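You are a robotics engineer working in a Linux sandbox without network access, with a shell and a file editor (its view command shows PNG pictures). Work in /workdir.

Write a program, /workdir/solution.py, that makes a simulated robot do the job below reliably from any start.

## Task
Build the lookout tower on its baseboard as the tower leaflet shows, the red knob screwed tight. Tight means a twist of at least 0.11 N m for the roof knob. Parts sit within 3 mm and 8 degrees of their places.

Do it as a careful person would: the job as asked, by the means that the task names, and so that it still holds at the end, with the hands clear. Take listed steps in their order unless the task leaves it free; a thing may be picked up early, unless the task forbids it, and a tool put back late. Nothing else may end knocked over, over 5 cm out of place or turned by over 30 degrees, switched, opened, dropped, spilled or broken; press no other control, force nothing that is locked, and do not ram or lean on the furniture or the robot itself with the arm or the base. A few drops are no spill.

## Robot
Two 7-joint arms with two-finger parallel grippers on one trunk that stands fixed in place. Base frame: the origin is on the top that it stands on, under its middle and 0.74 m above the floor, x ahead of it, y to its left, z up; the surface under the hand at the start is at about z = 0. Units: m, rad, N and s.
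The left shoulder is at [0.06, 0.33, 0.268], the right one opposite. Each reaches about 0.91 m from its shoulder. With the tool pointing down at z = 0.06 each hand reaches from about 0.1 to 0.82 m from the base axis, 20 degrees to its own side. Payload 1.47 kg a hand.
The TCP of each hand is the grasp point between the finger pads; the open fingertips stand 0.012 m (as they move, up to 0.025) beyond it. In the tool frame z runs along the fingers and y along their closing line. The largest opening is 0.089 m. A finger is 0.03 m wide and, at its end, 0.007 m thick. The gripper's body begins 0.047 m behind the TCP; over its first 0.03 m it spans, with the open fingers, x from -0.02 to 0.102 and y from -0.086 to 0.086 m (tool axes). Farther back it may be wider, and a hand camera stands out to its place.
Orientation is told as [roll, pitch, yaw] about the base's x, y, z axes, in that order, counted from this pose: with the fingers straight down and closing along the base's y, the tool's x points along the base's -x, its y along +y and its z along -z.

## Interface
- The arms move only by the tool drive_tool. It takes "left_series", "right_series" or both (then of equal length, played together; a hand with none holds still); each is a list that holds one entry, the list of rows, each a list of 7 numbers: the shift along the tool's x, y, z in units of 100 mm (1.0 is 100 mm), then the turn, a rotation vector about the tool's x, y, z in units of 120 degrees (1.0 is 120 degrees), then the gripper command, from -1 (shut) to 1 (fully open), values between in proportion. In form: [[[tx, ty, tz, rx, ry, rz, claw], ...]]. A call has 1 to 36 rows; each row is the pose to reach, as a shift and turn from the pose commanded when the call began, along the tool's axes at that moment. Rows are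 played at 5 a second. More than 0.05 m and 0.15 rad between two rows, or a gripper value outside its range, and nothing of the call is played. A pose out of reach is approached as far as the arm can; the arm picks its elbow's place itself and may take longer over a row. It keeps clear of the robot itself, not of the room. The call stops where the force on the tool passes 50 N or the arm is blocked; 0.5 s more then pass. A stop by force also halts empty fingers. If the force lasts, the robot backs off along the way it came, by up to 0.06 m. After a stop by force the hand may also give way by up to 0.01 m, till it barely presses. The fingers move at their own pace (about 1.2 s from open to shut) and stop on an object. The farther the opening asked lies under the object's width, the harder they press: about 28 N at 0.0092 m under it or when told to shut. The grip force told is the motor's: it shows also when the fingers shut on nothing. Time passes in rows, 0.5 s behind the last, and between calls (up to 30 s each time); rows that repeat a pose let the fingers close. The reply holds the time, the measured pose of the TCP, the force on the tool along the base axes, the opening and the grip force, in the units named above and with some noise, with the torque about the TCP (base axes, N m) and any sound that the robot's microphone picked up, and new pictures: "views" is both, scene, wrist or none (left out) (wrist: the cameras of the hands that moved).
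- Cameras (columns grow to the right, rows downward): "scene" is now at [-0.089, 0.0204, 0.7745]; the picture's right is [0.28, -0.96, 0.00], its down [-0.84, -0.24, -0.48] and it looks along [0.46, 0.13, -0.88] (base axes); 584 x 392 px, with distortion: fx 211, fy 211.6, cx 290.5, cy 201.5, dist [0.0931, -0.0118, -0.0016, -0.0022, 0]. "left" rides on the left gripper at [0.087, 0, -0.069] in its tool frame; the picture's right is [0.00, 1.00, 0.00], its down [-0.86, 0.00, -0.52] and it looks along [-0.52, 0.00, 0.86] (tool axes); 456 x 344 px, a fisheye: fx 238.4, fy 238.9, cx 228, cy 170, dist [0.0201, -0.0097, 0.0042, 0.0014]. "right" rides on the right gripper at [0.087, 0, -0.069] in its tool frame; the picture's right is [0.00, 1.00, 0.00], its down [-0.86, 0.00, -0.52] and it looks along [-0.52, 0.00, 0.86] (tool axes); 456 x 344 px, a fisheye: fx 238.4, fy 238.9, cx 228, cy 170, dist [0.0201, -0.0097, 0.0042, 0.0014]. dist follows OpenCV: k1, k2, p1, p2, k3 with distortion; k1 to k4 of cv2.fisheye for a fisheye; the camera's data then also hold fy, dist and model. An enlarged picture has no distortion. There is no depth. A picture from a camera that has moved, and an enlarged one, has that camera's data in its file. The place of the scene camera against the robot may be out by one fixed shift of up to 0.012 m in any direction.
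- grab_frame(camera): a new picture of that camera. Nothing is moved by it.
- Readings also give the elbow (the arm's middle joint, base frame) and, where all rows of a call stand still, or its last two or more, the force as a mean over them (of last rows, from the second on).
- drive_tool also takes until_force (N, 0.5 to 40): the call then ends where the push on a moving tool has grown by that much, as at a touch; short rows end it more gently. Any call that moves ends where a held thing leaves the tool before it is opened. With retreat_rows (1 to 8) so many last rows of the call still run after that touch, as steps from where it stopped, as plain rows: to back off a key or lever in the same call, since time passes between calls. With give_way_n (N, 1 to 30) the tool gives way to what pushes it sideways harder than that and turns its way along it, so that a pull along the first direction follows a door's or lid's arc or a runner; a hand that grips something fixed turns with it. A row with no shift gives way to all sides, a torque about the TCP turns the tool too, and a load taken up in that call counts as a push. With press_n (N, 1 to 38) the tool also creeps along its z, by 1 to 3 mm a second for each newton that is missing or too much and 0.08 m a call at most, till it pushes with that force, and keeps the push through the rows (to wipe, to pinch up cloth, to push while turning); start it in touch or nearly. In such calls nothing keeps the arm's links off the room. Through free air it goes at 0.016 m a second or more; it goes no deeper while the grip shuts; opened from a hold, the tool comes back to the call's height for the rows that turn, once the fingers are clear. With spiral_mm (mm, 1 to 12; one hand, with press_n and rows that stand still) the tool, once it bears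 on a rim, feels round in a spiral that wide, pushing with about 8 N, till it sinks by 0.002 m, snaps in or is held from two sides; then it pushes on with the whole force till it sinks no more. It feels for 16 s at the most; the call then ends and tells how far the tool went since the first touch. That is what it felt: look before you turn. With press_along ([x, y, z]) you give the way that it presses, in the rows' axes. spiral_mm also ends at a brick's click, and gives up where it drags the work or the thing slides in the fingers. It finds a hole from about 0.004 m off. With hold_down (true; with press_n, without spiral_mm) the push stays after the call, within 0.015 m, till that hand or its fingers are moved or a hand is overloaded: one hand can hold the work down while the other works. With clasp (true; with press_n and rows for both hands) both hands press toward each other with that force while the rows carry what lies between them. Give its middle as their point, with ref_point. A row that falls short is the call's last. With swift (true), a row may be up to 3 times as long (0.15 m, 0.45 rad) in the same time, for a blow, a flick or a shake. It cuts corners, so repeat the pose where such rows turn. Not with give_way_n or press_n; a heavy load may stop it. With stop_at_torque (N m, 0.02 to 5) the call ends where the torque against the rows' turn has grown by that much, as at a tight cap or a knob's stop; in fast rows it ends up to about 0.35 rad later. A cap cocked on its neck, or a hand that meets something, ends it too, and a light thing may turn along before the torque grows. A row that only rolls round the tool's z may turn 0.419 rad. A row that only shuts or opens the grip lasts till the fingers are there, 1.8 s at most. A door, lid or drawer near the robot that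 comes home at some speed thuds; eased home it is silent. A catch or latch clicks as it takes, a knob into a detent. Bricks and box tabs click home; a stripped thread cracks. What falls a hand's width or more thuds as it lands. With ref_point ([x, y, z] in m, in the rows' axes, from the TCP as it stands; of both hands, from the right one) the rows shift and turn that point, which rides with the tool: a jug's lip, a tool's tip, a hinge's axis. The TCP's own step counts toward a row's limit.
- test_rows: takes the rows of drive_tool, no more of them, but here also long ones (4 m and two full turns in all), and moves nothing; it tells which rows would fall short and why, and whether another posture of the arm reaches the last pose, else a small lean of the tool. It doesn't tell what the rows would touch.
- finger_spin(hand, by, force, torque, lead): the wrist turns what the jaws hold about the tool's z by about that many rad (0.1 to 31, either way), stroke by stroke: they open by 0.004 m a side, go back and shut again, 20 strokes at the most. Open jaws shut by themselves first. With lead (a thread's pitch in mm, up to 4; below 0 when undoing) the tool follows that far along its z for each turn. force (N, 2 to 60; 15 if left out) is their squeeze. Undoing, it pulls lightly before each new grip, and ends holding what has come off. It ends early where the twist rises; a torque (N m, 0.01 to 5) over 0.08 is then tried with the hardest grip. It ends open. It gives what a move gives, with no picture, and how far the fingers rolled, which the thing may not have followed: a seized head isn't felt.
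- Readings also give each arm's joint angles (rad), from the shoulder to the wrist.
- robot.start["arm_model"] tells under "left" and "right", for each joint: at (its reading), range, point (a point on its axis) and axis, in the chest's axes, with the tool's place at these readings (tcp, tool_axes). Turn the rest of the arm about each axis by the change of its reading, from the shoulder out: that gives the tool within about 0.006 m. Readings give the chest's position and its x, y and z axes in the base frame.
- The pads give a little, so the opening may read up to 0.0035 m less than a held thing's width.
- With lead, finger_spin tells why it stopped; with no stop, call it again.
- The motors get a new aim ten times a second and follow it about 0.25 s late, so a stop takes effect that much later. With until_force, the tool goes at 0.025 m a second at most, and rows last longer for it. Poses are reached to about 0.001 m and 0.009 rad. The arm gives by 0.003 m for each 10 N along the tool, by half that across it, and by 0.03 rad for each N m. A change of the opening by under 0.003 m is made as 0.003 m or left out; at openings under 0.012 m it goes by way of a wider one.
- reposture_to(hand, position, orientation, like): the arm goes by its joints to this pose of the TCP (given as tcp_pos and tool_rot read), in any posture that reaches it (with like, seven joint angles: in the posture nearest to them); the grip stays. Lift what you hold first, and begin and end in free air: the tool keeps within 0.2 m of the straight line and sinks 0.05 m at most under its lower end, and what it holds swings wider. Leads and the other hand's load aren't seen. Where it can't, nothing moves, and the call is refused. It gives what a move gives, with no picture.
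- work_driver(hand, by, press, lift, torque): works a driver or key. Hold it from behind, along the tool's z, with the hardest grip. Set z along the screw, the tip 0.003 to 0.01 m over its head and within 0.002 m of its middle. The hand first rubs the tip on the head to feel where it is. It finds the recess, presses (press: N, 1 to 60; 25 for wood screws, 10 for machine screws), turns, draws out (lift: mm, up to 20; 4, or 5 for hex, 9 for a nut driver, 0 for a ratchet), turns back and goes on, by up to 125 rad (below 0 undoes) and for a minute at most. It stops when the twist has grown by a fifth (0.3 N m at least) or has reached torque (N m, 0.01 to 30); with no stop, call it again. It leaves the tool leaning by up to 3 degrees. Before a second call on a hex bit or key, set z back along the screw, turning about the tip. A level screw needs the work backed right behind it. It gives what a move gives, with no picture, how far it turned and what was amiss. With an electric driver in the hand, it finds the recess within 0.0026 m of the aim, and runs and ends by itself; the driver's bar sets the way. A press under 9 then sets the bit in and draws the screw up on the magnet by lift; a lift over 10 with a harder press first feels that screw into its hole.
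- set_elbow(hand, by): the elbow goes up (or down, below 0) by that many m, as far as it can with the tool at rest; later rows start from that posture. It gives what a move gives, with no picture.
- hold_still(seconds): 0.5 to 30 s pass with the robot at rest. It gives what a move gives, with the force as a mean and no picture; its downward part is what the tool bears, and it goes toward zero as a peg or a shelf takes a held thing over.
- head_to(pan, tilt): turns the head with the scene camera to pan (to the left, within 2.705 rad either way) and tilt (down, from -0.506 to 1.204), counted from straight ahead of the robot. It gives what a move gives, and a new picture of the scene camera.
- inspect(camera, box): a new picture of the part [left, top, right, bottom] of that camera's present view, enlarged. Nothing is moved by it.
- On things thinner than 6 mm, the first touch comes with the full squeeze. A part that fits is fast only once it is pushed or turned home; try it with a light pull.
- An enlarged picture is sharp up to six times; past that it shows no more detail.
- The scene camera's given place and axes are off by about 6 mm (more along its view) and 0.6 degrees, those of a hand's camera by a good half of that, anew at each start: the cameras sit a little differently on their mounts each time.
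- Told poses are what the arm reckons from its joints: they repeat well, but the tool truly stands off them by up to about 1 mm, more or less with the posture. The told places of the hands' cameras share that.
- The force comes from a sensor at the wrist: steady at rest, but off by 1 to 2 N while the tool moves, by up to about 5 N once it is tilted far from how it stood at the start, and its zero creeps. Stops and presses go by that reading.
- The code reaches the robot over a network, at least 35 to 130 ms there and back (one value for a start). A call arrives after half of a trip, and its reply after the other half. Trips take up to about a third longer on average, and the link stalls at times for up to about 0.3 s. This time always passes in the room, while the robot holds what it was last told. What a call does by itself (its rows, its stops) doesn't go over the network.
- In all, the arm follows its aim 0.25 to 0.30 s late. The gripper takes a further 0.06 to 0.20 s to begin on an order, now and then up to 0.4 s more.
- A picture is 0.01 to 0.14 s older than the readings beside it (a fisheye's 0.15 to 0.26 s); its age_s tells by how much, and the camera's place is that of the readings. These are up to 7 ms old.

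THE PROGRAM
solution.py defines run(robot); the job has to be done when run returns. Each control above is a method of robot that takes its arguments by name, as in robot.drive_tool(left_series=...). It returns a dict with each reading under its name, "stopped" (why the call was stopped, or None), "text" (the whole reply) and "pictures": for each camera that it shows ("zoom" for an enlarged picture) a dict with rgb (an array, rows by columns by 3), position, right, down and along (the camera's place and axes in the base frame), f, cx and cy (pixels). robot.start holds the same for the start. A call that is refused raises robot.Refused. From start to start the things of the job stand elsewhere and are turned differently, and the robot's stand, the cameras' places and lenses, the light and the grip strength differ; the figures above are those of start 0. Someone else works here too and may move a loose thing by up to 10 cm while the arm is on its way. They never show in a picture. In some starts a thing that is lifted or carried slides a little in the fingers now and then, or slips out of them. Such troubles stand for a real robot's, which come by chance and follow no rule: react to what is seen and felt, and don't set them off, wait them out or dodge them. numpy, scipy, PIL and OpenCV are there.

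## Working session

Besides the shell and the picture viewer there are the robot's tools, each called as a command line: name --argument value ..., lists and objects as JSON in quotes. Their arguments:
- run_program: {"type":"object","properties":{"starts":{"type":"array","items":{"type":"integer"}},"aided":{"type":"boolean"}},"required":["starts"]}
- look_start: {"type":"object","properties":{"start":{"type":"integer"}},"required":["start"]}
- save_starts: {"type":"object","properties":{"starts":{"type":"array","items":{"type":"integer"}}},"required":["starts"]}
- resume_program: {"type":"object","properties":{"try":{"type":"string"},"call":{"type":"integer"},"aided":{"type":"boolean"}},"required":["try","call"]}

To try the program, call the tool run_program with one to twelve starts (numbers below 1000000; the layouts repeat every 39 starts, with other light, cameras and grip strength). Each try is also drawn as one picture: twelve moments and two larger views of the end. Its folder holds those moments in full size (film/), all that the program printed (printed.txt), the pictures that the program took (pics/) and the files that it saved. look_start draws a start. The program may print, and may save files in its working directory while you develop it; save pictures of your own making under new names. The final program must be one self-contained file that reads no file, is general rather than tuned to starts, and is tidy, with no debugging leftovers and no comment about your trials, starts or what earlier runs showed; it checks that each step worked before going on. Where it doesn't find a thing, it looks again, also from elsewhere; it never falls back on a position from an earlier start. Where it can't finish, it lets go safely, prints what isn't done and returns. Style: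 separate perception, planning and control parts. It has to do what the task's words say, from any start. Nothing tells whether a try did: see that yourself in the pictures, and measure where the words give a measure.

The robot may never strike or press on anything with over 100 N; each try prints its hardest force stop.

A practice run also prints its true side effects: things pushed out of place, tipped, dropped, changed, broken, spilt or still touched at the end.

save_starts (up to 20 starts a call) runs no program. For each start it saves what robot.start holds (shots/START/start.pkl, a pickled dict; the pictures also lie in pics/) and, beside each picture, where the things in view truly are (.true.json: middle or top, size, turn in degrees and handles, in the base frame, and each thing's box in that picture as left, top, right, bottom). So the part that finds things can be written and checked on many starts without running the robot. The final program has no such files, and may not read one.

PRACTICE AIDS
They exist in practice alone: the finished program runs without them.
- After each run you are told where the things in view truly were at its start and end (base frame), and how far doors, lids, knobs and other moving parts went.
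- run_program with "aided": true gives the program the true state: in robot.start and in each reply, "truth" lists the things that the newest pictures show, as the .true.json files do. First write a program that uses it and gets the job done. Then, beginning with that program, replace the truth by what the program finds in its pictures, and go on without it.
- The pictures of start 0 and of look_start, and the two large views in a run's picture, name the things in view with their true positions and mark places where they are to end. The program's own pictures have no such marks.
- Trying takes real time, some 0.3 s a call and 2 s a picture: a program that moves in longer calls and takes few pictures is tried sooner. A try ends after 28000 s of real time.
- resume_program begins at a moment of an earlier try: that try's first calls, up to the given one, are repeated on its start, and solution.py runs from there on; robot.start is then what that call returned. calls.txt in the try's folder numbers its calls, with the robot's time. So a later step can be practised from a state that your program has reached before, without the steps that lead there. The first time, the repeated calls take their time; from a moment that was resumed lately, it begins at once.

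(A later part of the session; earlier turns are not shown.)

run_program --starts '[27,28,40,42,43,45,46,47,48,49,50,51]'

```text
start 27: the program ran to its end; ended at 961 s after 424 calls; force stops 0; side effects: none; picture: runs/024_start27/film.png
truly, at the start (base frame, m): tower baseboard middle [0.252, 0.079, 0.018], turned 95.0 degrees; tower leg middle [0.212, 0.439, 0.067], turned -98.0 degrees; tower leg middle [0.203, 0.378, 0.067], turned -98.0 degrees; tower leg middle [0.195, 0.317, 0.067], turned -98.0 degrees; tower leg middle [0.186, 0.255, 0.067], turned -98.0 degrees; brace frame middle [0.344, 0.378, 0.022], turned -98.0 degrees; tower platform middle [0.25, -0.185, 0.061], turned 80.0 degrees; lookout room middle [0.356, -0.343, 0.031], turned -34.0 degrees; tower roof middle [0.238, -0.387, 0.027], turned 48.0 degrees; toy ladder middle [0.313, 0.461, 0.077], turned -21.0 degrees; roof knob middle [0.444, -0.131, 0.012], turned 37.0 degrees; tower leaflet middle [0.581, -0.196, 0.133], turned -86.0 degrees; steamer leaflet middle [0.604, 0.285, 0.133], turned -90.0 degrees; lookout board middle [0.301, -0.272, 0.005], turned -95.0 degrees; trestle board middle [0.288, 0.335, 0.009], turned -98.0 degrees
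truly, at the end (base frame, m): tower baseboard middle [0.253, 0.08, 0.018], turned 94.0 degrees; tower leg middle [0.277, 0.045, 0.079], turned 127.0 degrees; tower leg middle [0.271, 0.117, 0.079], turned -104.0 degrees; tower leg middle [0.205, 0.04, 0.079], turned -98.0 degrees; tower leg middle [0.199, 0.111, 0.079], turned -167.0 degrees; brace frame middle [0.238, 0.078, 0.074], turned -176.0 degrees; tower platform middle [0.238, 0.079, 0.178], turned -85.0 degrees; lookout room middle [0.239, 0.079, 0.16], turned 95.0 degrees; tower roof middle [0.239, 0.079, 0.2], turned 5.0 degrees; toy ladder middle [0.305, 0.084, 0.089], turned -86.0 degrees; roof knob middle [0.238, 0.079, 0.234], turned 79.0 degrees; long notched log middle [0.372, -0.649, 0.145], turned -91.0 degrees; short rough log middle [0.172, -0.65, 0.137], turned -92.0 degrees; long rough log middle [0.218, -0.67, 0.137], turned -91.0 degrees; shortest rough log middle [0.125, -0.64, 0.137], turned -90.0 degrees; long notched log middle [0.407, -0.65, 0.145], turned -91.0 degrees
truly, parts that move: mitre lock knob turns from 0 (shut) to 120 (open) degrees: -0 at the start, -0 to -0 on the way, -0 at the end
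The tower is built.
calls 424 pics 99 cpu 73

start 28: the program ran to its end; ended at 951 s after 419 calls; force stops 0; side effects: none; picture: runs/024_start28/film.png
truly, at the start (base frame, m): tower baseboard middle [0.29, 0.122, 0.018], turned 143.0 degrees; tower leg middle [0.205, 0.503, 0.067], turned -91.0 degrees; tower leg middle [0.204, 0.441, 0.067], turned -91.0 degrees; tower leg middle [0.204, 0.379, 0.067], turned -91.0 degrees; tower leg middle [0.203, 0.317, 0.067], turned -91.0 degrees; brace frame middle [0.345, 0.458, 0.022], turned -91.0 degrees; tower platform middle [0.182, -0.096, 0.061], turned -127.0 degrees; lookout room middle [0.219, -0.242, 0.031], turned -86.0 degrees; tower roof middle [0.427, -0.185, 0.027], turned -32.0 degrees; toy ladder middle [0.367, 0.368, 0.077], turned -33.0 degrees; roof knob middle [0.347, -0.244, 0.021], turned -72.0 degrees; tower leaflet middle [0.604, -0.125, 0.133], turned -90.0 degrees; trestle board middle [0.294, 0.409, 0.009], turned -91.0 degrees; lookout board middle [0.33, -0.172, 0.005], turned -81.0 degrees
truly, at the end (base frame, m): tower baseboard middle [0.29, 0.122, 0.018], turned 143.0 degrees; tower leg middle [0.331, 0.117, 0.079], turned 168.0 degrees; tower leg middle [0.274, 0.16, 0.079], turned -176.0 degrees; tower leg middle [0.231, 0.102, 0.079], turned -153.0 degrees; tower leg middle [0.288, 0.059, 0.079], turned 150.0 degrees; brace frame middle [0.281, 0.11, 0.074], turned 143.0 degrees; tower platform middle [0.282, 0.109, 0.178], turned -127.0 degrees; lookout room middle [0.281, 0.11, 0.16], turned 143.0 degrees; tower roof middle [0.281, 0.109, 0.2], turned 53.0 degrees; toy ladder middle [0.322, 0.164, 0.089], turned -37.0 degrees; roof knob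 middle [0.282, 0.109, 0.234], turned -55.0 degrees; long rough log middle [0.218, -0.62, 0.137], turned -91.0 degrees; long notched log middle [0.372, -0.599, 0.145], turned -91.0 degrees; short rough log middle [0.172, -0.6, 0.137], turned -92.0 degrees; longest rough log middle [0.305, -0.65, 0.137], turned -89.0 degrees; shortest rough log middle [0.125, -0.59, 0.137], turned -90.0 degrees
The tower is built.
calls 419 pics 99 cpu 86

start 40: the program ran to its end; ended at 1076 s after 494 calls; force stops 0; side effects: none; picture: runs/024_start40/film.png
truly, at the start (base frame, m): tower baseboard middle [0.289, 0.015, 0.018], turned -156.0 degrees; tower leg middle [0.193, 0.46, 0.067], turned -84.0 degrees; tower leg middle [0.2, 0.398, 0.067], turned -84.0 degrees; tower leg middle [0.206, 0.337, 0.067], turned -84.0 degrees; tower leg middle [0.213, 0.275, 0.067], turned -84.0 degrees; brace frame middle [0.337, 0.432, 0.022], turned -84.0 degrees; tower platform middle [0.239, -0.195, 0.061], turned 28.0 degrees; lookout room middle [0.274, -0.364, 0.031], turned 47.0 degrees; tower roof middle [0.409, -0.307, 0.027], turned -167.0 degrees; toy ladder middle [0.405, 0.274, 0.077], turned 152.0 degrees; roof knob middle [0.498, -0.23, 0.016], turned -21.0 degrees; tower leaflet middle [0.604, -0.175, 0.133], turned -90.0 degrees; lookout board middle [0.325, -0.265, 0.005], turned -90.0 degrees; steamer leaflet middle [0.604, 0.285, 0.133], turned -90.0 degrees; trestle board middle [0.293, 0.377, 0.009], turned -84.0 degrees; long notched log middle [0.407, -0.65, 0.145], turned -91.0 degrees
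truly, at the end (base frame, m): tower baseboard middle [0.289, 0.015, 0.018], turned -156.0 degrees; tower leg middle [0.313, 0.049, 0.079], turned -111.0 degrees; tower leg middle [0.277, -0.046, 0.079], turned -152.0 degrees; tower leg middle [0.343, -0.017, 0.079], turned -78.0 degrees; tower leg middle [0.248, 0.019, 0.079], turned -147.0 degrees; brace frame middle [0.295, 0.001, 0.074], turned 114.0 degrees; tower platform middle [0.295, 0.001, 0.178], turned -65.0 degrees; lookout room middle [0.296, 0.001, 0.16], turned -66.0 degrees; tower roof middle [0.295, 0.001, 0.2], turned -66.0 degrees; toy ladder middle [0.267, 0.064, 0.089], turned 24.0 degrees; roof knob middle [0.295, 0.001, 0.234], turned -109.0 degrees; long notched log middle [0.372, -0.649, 0.145], turned -91.0 degrees; short rough log middle [0.172, -0.65, 0.137], turned -92.0 degrees; long rough log middle [0.218, -0.67, 0.137], turned -91.0 degrees; shortest rough log middle [0.125, -0.64, 0.137], turned -90.0 degrees; long notched log middle [0.407, -0.65, 0.145], turned -91.0 degrees
brace frame: the brace frame slipped out of the fingers
The tower is built.
calls 494 pics 115 cpu 117

start 42: the program ran to its end; ended at 943 s after 429 calls; force stops 0; side effects: none; picture: runs/024_start42/film.png
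truly, at the start (base frame, m): tower baseboard middle [0.351, 0.082, 0.018], turned 18.0 degrees; tower leg middle [0.229, 0.508, 0.067], turned -89.0 degrees; tower leg middle [0.23, 0.446, 0.067], turned -89.0 degrees; tower leg middle [0.231, 0.384, 0.067], turned -89.0 degrees; tower leg middle [0.232, 0.322, 0.067], turned -89.0 degrees; brace frame middle [0.37, 0.467, 0.022], turned -89.0 degrees; tower platform middle [0.214, -0.204, 0.061], turned 139.0 degrees; lookout room middle [0.346, -0.396, 0.029], turned 176.0 degrees; tower roof middle [0.417, -0.193, 0.027], turned -115.0 degrees; toy ladder middle [0.346, 0.371, 0.077], turned 128.0 degrees; roof knob middle [0.345, -0.277, 0.021], turned 83.0 degrees; steamer leaflet middle [0.604, 0.285, 0.133], turned -90.0 degrees; tower leaflet middle [0.597, -0.163, 0.133], turned -89.0 degrees; trestle board middle [0.32, 0.417, 0.009], turned -89.0 degrees; lookout board middle [0.29, -0.238, 0.005], turned -103.0 degrees
truly, at the end (base frame, m): tower baseboard middle [0.348, 0.082, 0.018], turned 15.0 degrees; tower leg middle [0.318, 0.053, 0.079], turned 87.0 degrees; tower leg middle [0.388, 0.071, 0.079], turned 176.0 degrees; tower leg middle [0.369, 0.141, 0.079], turned -179.0 degrees; tower leg middle [0.3, 0.122, 0.079], turned -164.0 degrees; brace frame middle [0.344, 0.097, 0.074], turned 14.0 degrees; tower platform middle [0.344, 0.097, 0.178], turned 15.0 degrees; lookout room middle [0.344, 0.096, 0.16], turned -75.0 degrees; tower roof middle [0.344, 0.096, 0.2], turned -165.0 degrees; toy ladder middle [0.361, 0.031, 0.089], turned 15.0 degrees; roof knob middle [0.344, 0.097, 0.234], turned -11.0 degrees; long notched log middle [0.372, -0.649, 0.145], turned -91.0 degrees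; short rough log middle [0.172, -0.65, 0.137], turned -92.0 degrees; long rough log middle [0.218, -0.67, 0.137], turned -91.0 degrees; shortest rough log middle [0.125, -0.64, 0.137], turned -90.0 degrees; long notched log middle [0.407, -0.65, 0.145], turned -91.0 degrees
truly, parts that move: mitre lock knob turns from 0 (shut) to 120 (open) degrees: -0 at the start, -0 to -0 on the way, -0 at the end
The tower is built.
calls 429 pics 102 cpu 87

start 43: the program ran to its end; ended at 973 s after 430 calls; force stops 0; side effects: none; picture: runs/024_start43/film.png
truly, at the start (base frame, m): tower baseboard middle [0.294, 0.073, 0.018], turned 119.0 degrees; tower leg middle [0.199, 0.48, 0.067], turned -80.0 degrees; tower leg middle [0.21, 0.419, 0.067], turned -80.0 degrees; tower leg middle [0.221, 0.358, 0.067], turned -80.0 degrees; tower leg middle [0.232, 0.297, 0.067], turned -80.0 degrees; brace frame middle [0.345, 0.463, 0.022], turned -80.0 degrees; tower platform middle [0.185, -0.138, 0.06], turned -29.0 degrees; lookout room middle [0.254, -0.38, 0.031], turned 165.0 degrees; tower roof middle [0.383, -0.205, 0.027], turned -9.0 degrees; toy ladder middle [0.299, 0.328, 0.077], turned 125.0 degrees; roof knob middle [0.337, -0.329, 0.021], turned -74.0 degrees; tower leaflet middle [0.585, -0.181, 0.133], turned -90.0 degrees; steamer leaflet middle [0.604, 0.285, 0.133], turned -90.0 degrees; lookout board middle [0.303, -0.29, 0.005], turned -104.0 degrees; trestle board middle [0.304, 0.404, 0.009], turned -80.0 degrees
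truly, at the end (base frame, m): tower baseboard middle [0.294, 0.073, 0.018], turned 119.0 degrees; tower leg middle [0.33, 0.051, 0.079], turned 180.0 degrees; tower leg middle [0.295, 0.114, 0.079], turned 114.0 degrees; tower leg middle [0.267, 0.016, 0.079], turned 138.0 degrees; tower leg middle [0.232, 0.079, 0.079], turned 128.0 degrees; brace frame middle [0.281, 0.065, 0.074], turned 119.0 degrees; tower platform middle [0.282, 0.065, 0.178], turned 29.0 degrees; lookout room middle [0.282, 0.065, 0.16], turned 29.0 degrees; tower roof middle [0.282, 0.065, 0.2], turned 29.0 degrees; toy ladder middle [0.34, 0.098, 0.089], turned 119.0 degrees; roof knob middle [0.282, 0.065, 0.234], turned -101.0 degrees; long notched log middle [0.372, -0.649, 0.145], turned -91.0 degrees; short rough log middle [0.172, -0.65, 0.137], turned -92.0 degrees; long rough log middle [0.218, -0.67, 0.137], turned -91.0 degrees; shortest rough log middle [0.125, -0.64, 0.137], turned -90.0 degrees; long notched log middle [0.407, -0.65, 0.145], turned -91.0 degrees
The tower is built.
calls 430 pics 102 cpu 93

start 45: the program ran to its end; ended at 972 s after 425 calls; force stops 0; side effects: none; picture: runs/024_start45/film.png
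truly, at the start (base frame, m): tower baseboard middle [0.307, 0.029, 0.018], turned 95.0 degrees; tower leg middle [0.219, 0.448, 0.067], turned -93.0 degrees; tower leg middle [0.215, 0.386, 0.067], turned -93.0 degrees; tower leg middle [0.212, 0.325, 0.067], turned -93.0 degrees; tower leg middle [0.208, 0.263, 0.067], turned -93.0 degrees; brace frame middle [0.356, 0.397, 0.022], turned -93.0 degrees; tower platform middle [0.195, -0.156, 0.061], turned 31.0 degrees; lookout room middle [0.41, -0.294, 0.031], turned -85.0 degrees; tower roof middle [0.4, -0.18, 0.027], turned 49.0 degrees; toy ladder middle [0.411, 0.27, 0.077], turned 158.0 degrees; roof knob middle [0.391, -0.378, 0.021], turned 119.0 degrees; tower leaflet middle [0.592, -0.206, 0.133], turned -91.0 degrees; lookout board middle [0.279, -0.269, 0.005], turned -98.0 degrees; steamer leaflet middle [0.604, 0.285, 0.133], turned -90.0 degrees; trestle board middle [0.303, 0.35, 0.009], turned -93.0 degrees
truly, at the end (base frame, m): tower baseboard middle [0.308, 0.029, 0.018], turned 95.0 degrees; tower leg middle [0.332, -0.005, 0.079], turned 149.0 degrees; tower leg middle [0.325, 0.067, 0.079], turned 66.0 degrees; tower leg middle [0.26, -0.011, 0.079], turned -168.0 degrees; tower leg middle [0.254, 0.06, 0.079], turned -170.0 degrees; brace frame middle [0.292, 0.028, 0.074], turned 95.0 degrees; tower platform middle [0.293, 0.028, 0.178], turned -85.0 degrees; lookout room middle [0.293, 0.027, 0.16], turned -85.0 degrees; tower roof middle [0.293, 0.027, 0.2], turned 5.0 degrees; toy ladder middle [0.36, 0.034, 0.089], turned 95.0 degrees; roof knob middle [0.293, 0.028, 0.234], turned 71.0 degrees; long notched log middle [0.372, -0.649, 0.145], turned -91.0 degrees; short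 rough log middle [0.172, -0.65, 0.137], turned -92.0 degrees; long rough log middle [0.218, -0.67, 0.137], turned -91.0 degrees; shortest rough log middle [0.125, -0.64, 0.137], turned -90.0 degrees; long notched log middle [0.407, -0.65, 0.145], turned -91.0 degrees
truly, parts that move: mitre gauge head turns from 0 (shut) to 60 (open) degrees: -0 at the start, -0 to -0 on the way, -0 at the end
The tower is built.
calls 425 pics 99 cpu 89

start 46: the program ran to its end; ended at 974 s after 433 calls; force stops 0; side effects: none; picture: runs/024_start46/film.png
truly, at the start (base frame, m): tower baseboard middle [0.266, 0.129, 0.018], turned 102.0 degrees; tower leg middle [0.204, 0.564, 0.067], turned -88.0 degrees; tower leg middle [0.206, 0.502, 0.067], turned -88.0 degrees; tower leg middle [0.208, 0.44, 0.067], turned -88.0 degrees; tower leg middle [0.211, 0.378, 0.067], turned -88.0 degrees; brace frame middle [0.345, 0.526, 0.022], turned -88.0 degrees; tower platform middle [0.183, -0.127, 0.059], turned 90.0 degrees; lookout room middle [0.361, -0.047, 0.028], turned 43.0 degrees; tower roof middle [0.429, -0.176, 0.027], turned 8.0 degrees; toy ladder middle [0.331, 0.357, 0.077], turned 19.0 degrees; roof knob middle [0.344, -0.219, 0.021], turned 140.0 degrees; tower leaflet middle [0.604, -0.075, 0.133], turned -90.0 degrees; steamer leaflet middle [0.604, 0.385, 0.133], turned -90.0 degrees; trestle board middle [0.297, 0.474, 0.009], turned -88.0 degrees; lookout board middle [0.335, -0.193, 0.005], turned -93.0 degrees
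truly, at the end (base frame, m): tower baseboard middle [0.266, 0.129, 0.018], turned 102.0 degrees; tower leg middle [0.294, 0.098, 0.079], turned -98.0 degrees; tower leg middle [0.279, 0.168, 0.079], turned 150.0 degrees; tower leg middle [0.209, 0.154, 0.079], turned -174.0 degrees; tower leg middle [0.224, 0.083, 0.079], turned 168.0 degrees; brace frame middle [0.252, 0.126, 0.074], turned -168.0 degrees; tower platform middle [0.252, 0.126, 0.178], turned -78.0 degrees; lookout room middle [0.251, 0.125, 0.16], turned 12.0 degrees; tower roof middle [0.251, 0.126, 0.2], turned 12.0 degrees; toy ladder middle [0.318, 0.139, 0.089], turned 102.0 degrees; roof knob middle [0.252, 0.126, 0.234], turned 74.0 degrees; long rough log middle [0.218, -0.57, 0.137], turned -91.0 degrees; long notched log middle [0.372, -0.549, 0.145], turned -90.0 degrees; short rough log middle [0.172, -0.55, 0.137], turned -91.0 degrees; longest rough log middle [0.305, -0.6, 0.137], turned -89.0 degrees; long notched log middle [0.407, -0.55, 0.145], turned -91.0 degrees
truly, parts that move: mitre gauge head turns from 0 (shut) to 60 (open) degrees: -0 at the start, -0 to -0 on the way, -0 at the end
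The tower is built.
calls 433 pics 105 cpu 82

start 47: the program ran to its end; ended at 1088 s after 486 calls; force stops 0; side effects: none; picture: runs/024_start47/film.png
truly, at the start (base frame, m): tower baseboard middle [0.279, 0.056, 0.018], turned -61.0 degrees; tower leg middle [0.227, 0.479, 0.067], turned -102.0 degrees; tower leg middle [0.213, 0.419, 0.067], turned -102.0 degrees; tower leg middle [0.2, 0.358, 0.067], turned -102.0 degrees; tower leg middle [0.187, 0.297, 0.067], turned -102.0 degrees; brace frame middle [0.354, 0.407, 0.022], turned -102.0 degrees; tower platform middle [0.211, -0.15, 0.061], turned 74.0 degrees; lookout room middle [0.394, -0.281, 0.031], turned -47.0 degrees; tower roof middle [0.433, -0.177, 0.027], turned 179.0 degrees; toy ladder middle [0.427, 0.382, 0.077], turned 93.0 degrees; roof knob middle [0.288, -0.398, 0.021], turned 31.0 degrees; steamer leaflet middle [0.604, 0.285, 0.133], turned -90.0 degrees; tower leaflet middle [0.604, -0.175, 0.133], turned -90.0 degrees; lookout board middle [0.335, -0.279, 0.005], turned -96.0 degrees; trestle board middle [0.295, 0.369, 0.009], turned -102.0 degrees
truly, at the end (base frame, m): tower baseboard middle [0.279, 0.057, 0.018], turned -61.0 degrees; tower leg middle [0.243, 0.077, 0.079], turned 58.0 degrees; tower leg middle [0.278, 0.015, 0.079], turned -112.0 degrees; tower leg middle [0.341, 0.05, 0.079], turned -82.0 degrees; tower leg middle [0.305, 0.113, 0.079], turned -38.0 degrees; brace frame middle [0.292, 0.064, 0.074], turned -60.0 degrees; tower platform middle [0.292, 0.064, 0.178], turned 120.0 degrees; lookout room middle [0.292, 0.064, 0.16], turned 30.0 degrees; tower roof middle [0.292, 0.064, 0.2], turned -60.0 degrees;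 toy ladder middle [0.233, 0.03, 0.089], turned -60.0 degrees; roof knob middle [0.292, 0.064, 0.234], turned 5.0 degrees; long notched log middle [0.372, -0.649, 0.145], turned -91.0 degrees; short rough log middle [0.172, -0.65, 0.137], turned -92.0 degrees; long rough log middle [0.218, -0.67, 0.137], turned -91.0 degrees; shortest rough log middle [0.125, -0.64, 0.137], turned -90.0 degrees; long notched log middle [0.407, -0.65, 0.145], turned -91.0 degrees
lookout room: something has been moved
The tower is built.
calls 486 pics 117 cpu 210

start 48: the program ran to its end; ended at 1048 s after 478 calls; force stops 0; side effects: none; picture: runs/024_start48/film.png
truly, at the start (base frame, m): tower baseboard middle [0.299, 0.022, 0.018], turned 137.0 degrees; tower leg middle [0.232, 0.387, 0.067], turned -93.0 degrees; tower leg middle [0.229, 0.326, 0.067], turned -93.0 degrees; tower leg middle [0.225, 0.264, 0.067], turned -93.0 degrees; tower leg middle [0.222, 0.202, 0.067], turned -93.0 degrees; brace frame middle [0.37, 0.337, 0.022], turned -93.0 degrees; tower platform middle [0.19, -0.234, 0.06], turned 50.0 degrees; lookout room middle [0.288, -0.444, 0.031], turned 162.0 degrees; tower roof middle [0.408, -0.186, 0.025], turned 93.0 degrees; toy ladder middle [0.436, 0.21, 0.077], turned -23.0 degrees; roof knob middle [0.339, -0.366, 0.021], turned -108.0 degrees; tower leaflet middle [0.604, -0.275, 0.133], turned -90.0 degrees; lookout board middle [0.335, -0.326, 0.005], turned -92.0 degrees; steamer leaflet middle [0.604, 0.185, 0.133], turned -90.0 degrees; trestle board middle [0.317, 0.289, 0.009], turned -93.0 degrees
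truly, at the end (base frame, m): tower baseboard middle [0.299, 0.021, 0.018], turned 136.0 degrees; tower leg middle [0.288, 0.061, 0.079], turned 100.0 degrees; tower leg middle [0.29, -0.041, 0.079], turned -154.0 degrees; tower leg middle [0.238, 0.009, 0.079], turned -130.0 degrees; tower leg middle [0.34, 0.011, 0.079], turned -111.0 degrees; brace frame middle [0.289, 0.01, 0.074], turned 136.0 degrees; tower platform middle [0.289, 0.01, 0.178], turned -43.0 degrees; lookout room middle [0.289, 0.01, 0.16], turned -134.0 degrees; tower roof middle [0.289, 0.01, 0.2], turned 47.0 degrees; toy ladder middle [0.336, 0.059, 0.089], turned 136.0 degrees; roof knob middle [0.289, 0.01, 0.234], turned -50.0 degrees; long notched log middle [0.372, -0.749, 0.145], turned -91.0 degrees; short rough log middle [0.172, -0.75, 0.137], turned -92.0 degrees; long rough log middle [0.218, -0.77, 0.137], turned -91.0 degrees; shortest rough log middle [0.125, -0.74, 0.137], turned -90.0 degrees; mitre lock knob middle [0.017, -0.72, 0.187], turned to -0.0 degrees (shut 0.0, open 120.0)
truly, parts that move: mitre lock knob turns from 0 (shut) to 120 (open) degrees: -0 at the start, -0 to -0 on the way, -0 at the end
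The tower is built.
calls 478 pics 109 cpu 97

start 49: the program ran to its end; ended at 1061 s after 475 calls; force stops 0; side effects: none; picture: runs/024_start49/film.png
truly, at the start (base frame, m): tower baseboard middle [0.343, 0.178, 0.018], turned 69.0 degrees; tower leg middle [0.24, 0.571, 0.067], turned -88.0 degrees; tower leg middle [0.242, 0.509, 0.067], turned -88.0 degrees; tower leg middle [0.244, 0.447, 0.067], turned -88.0 degrees; tower leg middle [0.245, 0.385, 0.067], turned -88.0 degrees; brace frame middle [0.381, 0.532, 0.022], turned -88.0 degrees; tower platform middle [0.231, -0.254, 0.061], turned 77.0 degrees; lookout room middle [0.397, -0.224, 0.031], turned -98.0 degrees; tower roof middle [0.37, -0.033, 0.027], turned 171.0 degrees; toy ladder middle [0.097, 0.577, 0.007], turned 69.0 degrees; roof knob middle [0.349, -0.138, 0.021], turned -11.0 degrees; tower leaflet middle [0.604, -0.075, 0.133], turned -90.0 degrees; steamer leaflet middle [0.604, 0.385, 0.133], turned -90.0 degrees; trestle board middle [0.333, 0.48, 0.009], turned -88.0 degrees; lookout board middle [0.329, -0.165, 0.005], turned -81.0 degrees
truly, at the end (base frame, m): tower baseboard middle [0.344, 0.178, 0.018], turned 69.0 degrees; tower leg middle [0.351, 0.137, 0.079], turned -148.0 degrees; tower leg middle [0.376, 0.204, 0.079], turned -106.0 degrees; tower leg middle [0.309, 0.23, 0.079], turned -132.0 degrees; tower leg middle [0.283, 0.162, 0.079], turned -138.0 degrees; brace frame middle [0.33, 0.183, 0.074], turned 159.0 degrees; tower platform middle [0.33, 0.184, 0.178], turned 69.0 degrees; lookout room middle [0.33, 0.184, 0.16], turned -21.0 degrees; tower roof middle [0.33, 0.183, 0.2], turned -111.0 degrees; toy ladder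 middle [0.393, 0.159, 0.089], turned -111.0 degrees; roof knob middle [0.33, 0.184, 0.234], turned -100.0 degrees; long rough log middle [0.218, -0.57, 0.137], turned -91.0 degrees; long notched log middle [0.372, -0.549, 0.145], turned -90.0 degrees; short rough log middle [0.172, -0.55, 0.137], turned -91.0 degrees; longest rough log middle [0.305, -0.6, 0.137], turned -89.0 degrees; long notched log middle [0.407, -0.55, 0.145], turned -91.0 degrees
truly, parts that move: mitre lock knob turns from 0 (shut) to 120 (open) degrees: -0 at the start, -0 to -0 on the way, -0 at the end; mitre gauge head turns from 0 (shut) to 60 (open) degrees: -0 at the start, -0 to -0 on the way, -0 at the end
knob: the knob is not where it was
The tower is built.
calls 475 pics 112 cpu 116

start 50: the program ran to its end; ended at 1143 s after 505 calls; force stops 0; side effects: none; picture: runs/024_start50/film.png
truly, at the start (base frame, m): tower baseboard middle [0.302, -0.036, 0.018], turned -136.0 degrees; tower leg middle [0.249, 0.383, 0.067], turned -94.0 degrees; tower leg middle [0.245, 0.321, 0.067], turned -94.0 degrees; tower leg middle [0.24, 0.259, 0.067], turned -94.0 degrees; tower leg middle [0.236, 0.197, 0.067], turned -94.0 degrees; brace frame middle [0.386, 0.33, 0.022], turned -94.0 degrees; tower platform middle [0.249, -0.263, 0.061], turned -143.0 degrees; lookout room middle [0.173, -0.446, 0.029], turned -158.0 degrees; tower roof middle [0.427, -0.499, 0.027], turned -157.0 degrees; toy ladder middle [0.194, 0.258, 0.077], turned 102.0 degrees; roof knob middle [0.299, -0.44, 0.021], turned 21.0 degrees; long rough log middle [0.218, -0.77, 0.137], turned -91.0 degrees; short rough log middle [0.172, -0.75, 0.137], turned -92.0 degrees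; shortest rough log middle [0.125, -0.74, 0.137], turned -90.0 degrees; longest rough log middle [0.305, -0.8, 0.137], turned -89.0 degrees; long notched log middle [0.372, -0.749, 0.145], turned -91.0 degrees
truly, at the end (base frame, m): tower baseboard middle [0.302, -0.036, 0.018], turned -136.0 degrees; tower leg middle [0.262, -0.047, 0.079], turned -178.0 degrees; tower leg middle [0.363, -0.048, 0.079], turned -66.0 degrees; tower leg middle [0.312, -0.098, 0.079], turned -113.0 degrees; tower leg middle [0.313, 0.004, 0.079], turned -22.0 degrees; brace frame middle [0.312, -0.047, 0.074], turned -136.0 degrees; tower platform middle [0.313, -0.047, 0.178], turned -136.0 degrees; lookout room middle [0.313, -0.047, 0.16], turned 134.0 degrees; tower roof middle [0.313, -0.047, 0.2], turned -136.0 degrees; toy ladder middle [0.265, 0.002, 0.089], turned -136.0 degrees; roof knob middle [0.313, -0.047, 0.234], turned 73.0 degrees; long notched log middle [0.372, -0.749, 0.145], turned -91.0 degrees; short rough log middle [0.172, -0.75, 0.137], turned -92.0 degrees; long rough log middle [0.218, -0.77, 0.137], turned -91.0 degrees; shortest rough log middle [0.125, -0.74, 0.137], turned -90.0 degrees; mitre lock knob middle [0.017, -0.72, 0.187], turned to 0.0 degrees (shut 0.0, open 120.0)
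truly, parts that move: mitre lock knob turns from 0 (shut) to 120 (open) degrees: 0 at the start, 0 to 0 on the way, 0 at the end; mitre gauge head turns from 0 (shut) to 60 (open) degrees: 0 at the start, 0 to 0 on the way, 0 at the end
lookout room: something has been moved
The tower is built.
calls 505 pics 120 cpu 150

start 51: the program ran to its end; ended at 1108 s after 493 calls; force stops 0; side effects: none; picture: runs/024_start51/film.png
truly, at the start (base frame, m): tower baseboard middle [0.272, 0.035, 0.018], turned 66.0 degrees; tower leg middle [0.234, 0.485, 0.067], turned -93.0 degrees; tower leg middle [0.231, 0.423, 0.067], turned -93.0 degrees; tower leg middle [0.228, 0.361, 0.067], turned -93.0 degrees; tower leg middle [0.225, 0.299, 0.067], turned -93.0 degrees; brace frame middle [0.372, 0.435, 0.022], turned -93.0 degrees; tower platform middle [0.184, -0.212, 0.06], turned -157.0 degrees; lookout room middle [0.208, -0.379, 0.031], turned 156.0 degrees; tower roof middle [0.34, -0.194, 0.027], turned -176.0 degrees; toy ladder middle [0.197, 0.174, 0.007], turned 168.0 degrees; roof knob middle [0.336, -0.392, 0.021], turned 98.0 degrees; tower leaflet middle [0.603, -0.185, 0.133], turned -90.0 degrees; steamer leaflet middle [0.604, 0.285, 0.133], turned -90.0 degrees; lookout board middle [0.333, -0.292, 0.005], turned -91.0 degrees; trestle board middle [0.319, 0.387, 0.009], turned -93.0 degrees
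truly, at the end (base frame, m): tower baseboard middle [0.272, 0.035, 0.018], turned 66.0 degrees; tower leg middle [0.276, -0.007, 0.079], turned 97.0 degrees; tower leg middle [0.305, 0.059, 0.079], turned -32.0 degrees; tower leg middle [0.239, 0.088, 0.079], turned -138.0 degrees; tower leg middle [0.211, 0.022, 0.079], turned -126.0 degrees; brace frame middle [0.258, 0.041, 0.074], turned 66.0 degrees; tower platform middle [0.258, 0.041, 0.178], turned 157.0 degrees; lookout room middle [0.258, 0.041, 0.16], turned 66.0 degrees; tower roof middle [0.258, 0.041, 0.2], turned -114.0 degrees; toy ladder middle [0.32, 0.013, 0.089], turned -114.0 degrees; roof knob middle [0.258, 0.041, 0.234], turned -95.0 degrees; long notched log middle [0.372, -0.649, 0.145], turned -91.0 degrees; short rough log middle [0.172, -0.65, 0.137], turned -92.0 degrees; long rough log middle [0.218, -0.67, 0.137], turned -91.0 degrees; shortest rough log middle [0.125, -0.64, 0.137], turned -90.0 degrees; long notched log middle [0.407, -0.65, 0.145], turned -91.0 degrees
The tower is built.
calls 493 pics 118 cpu 112
```

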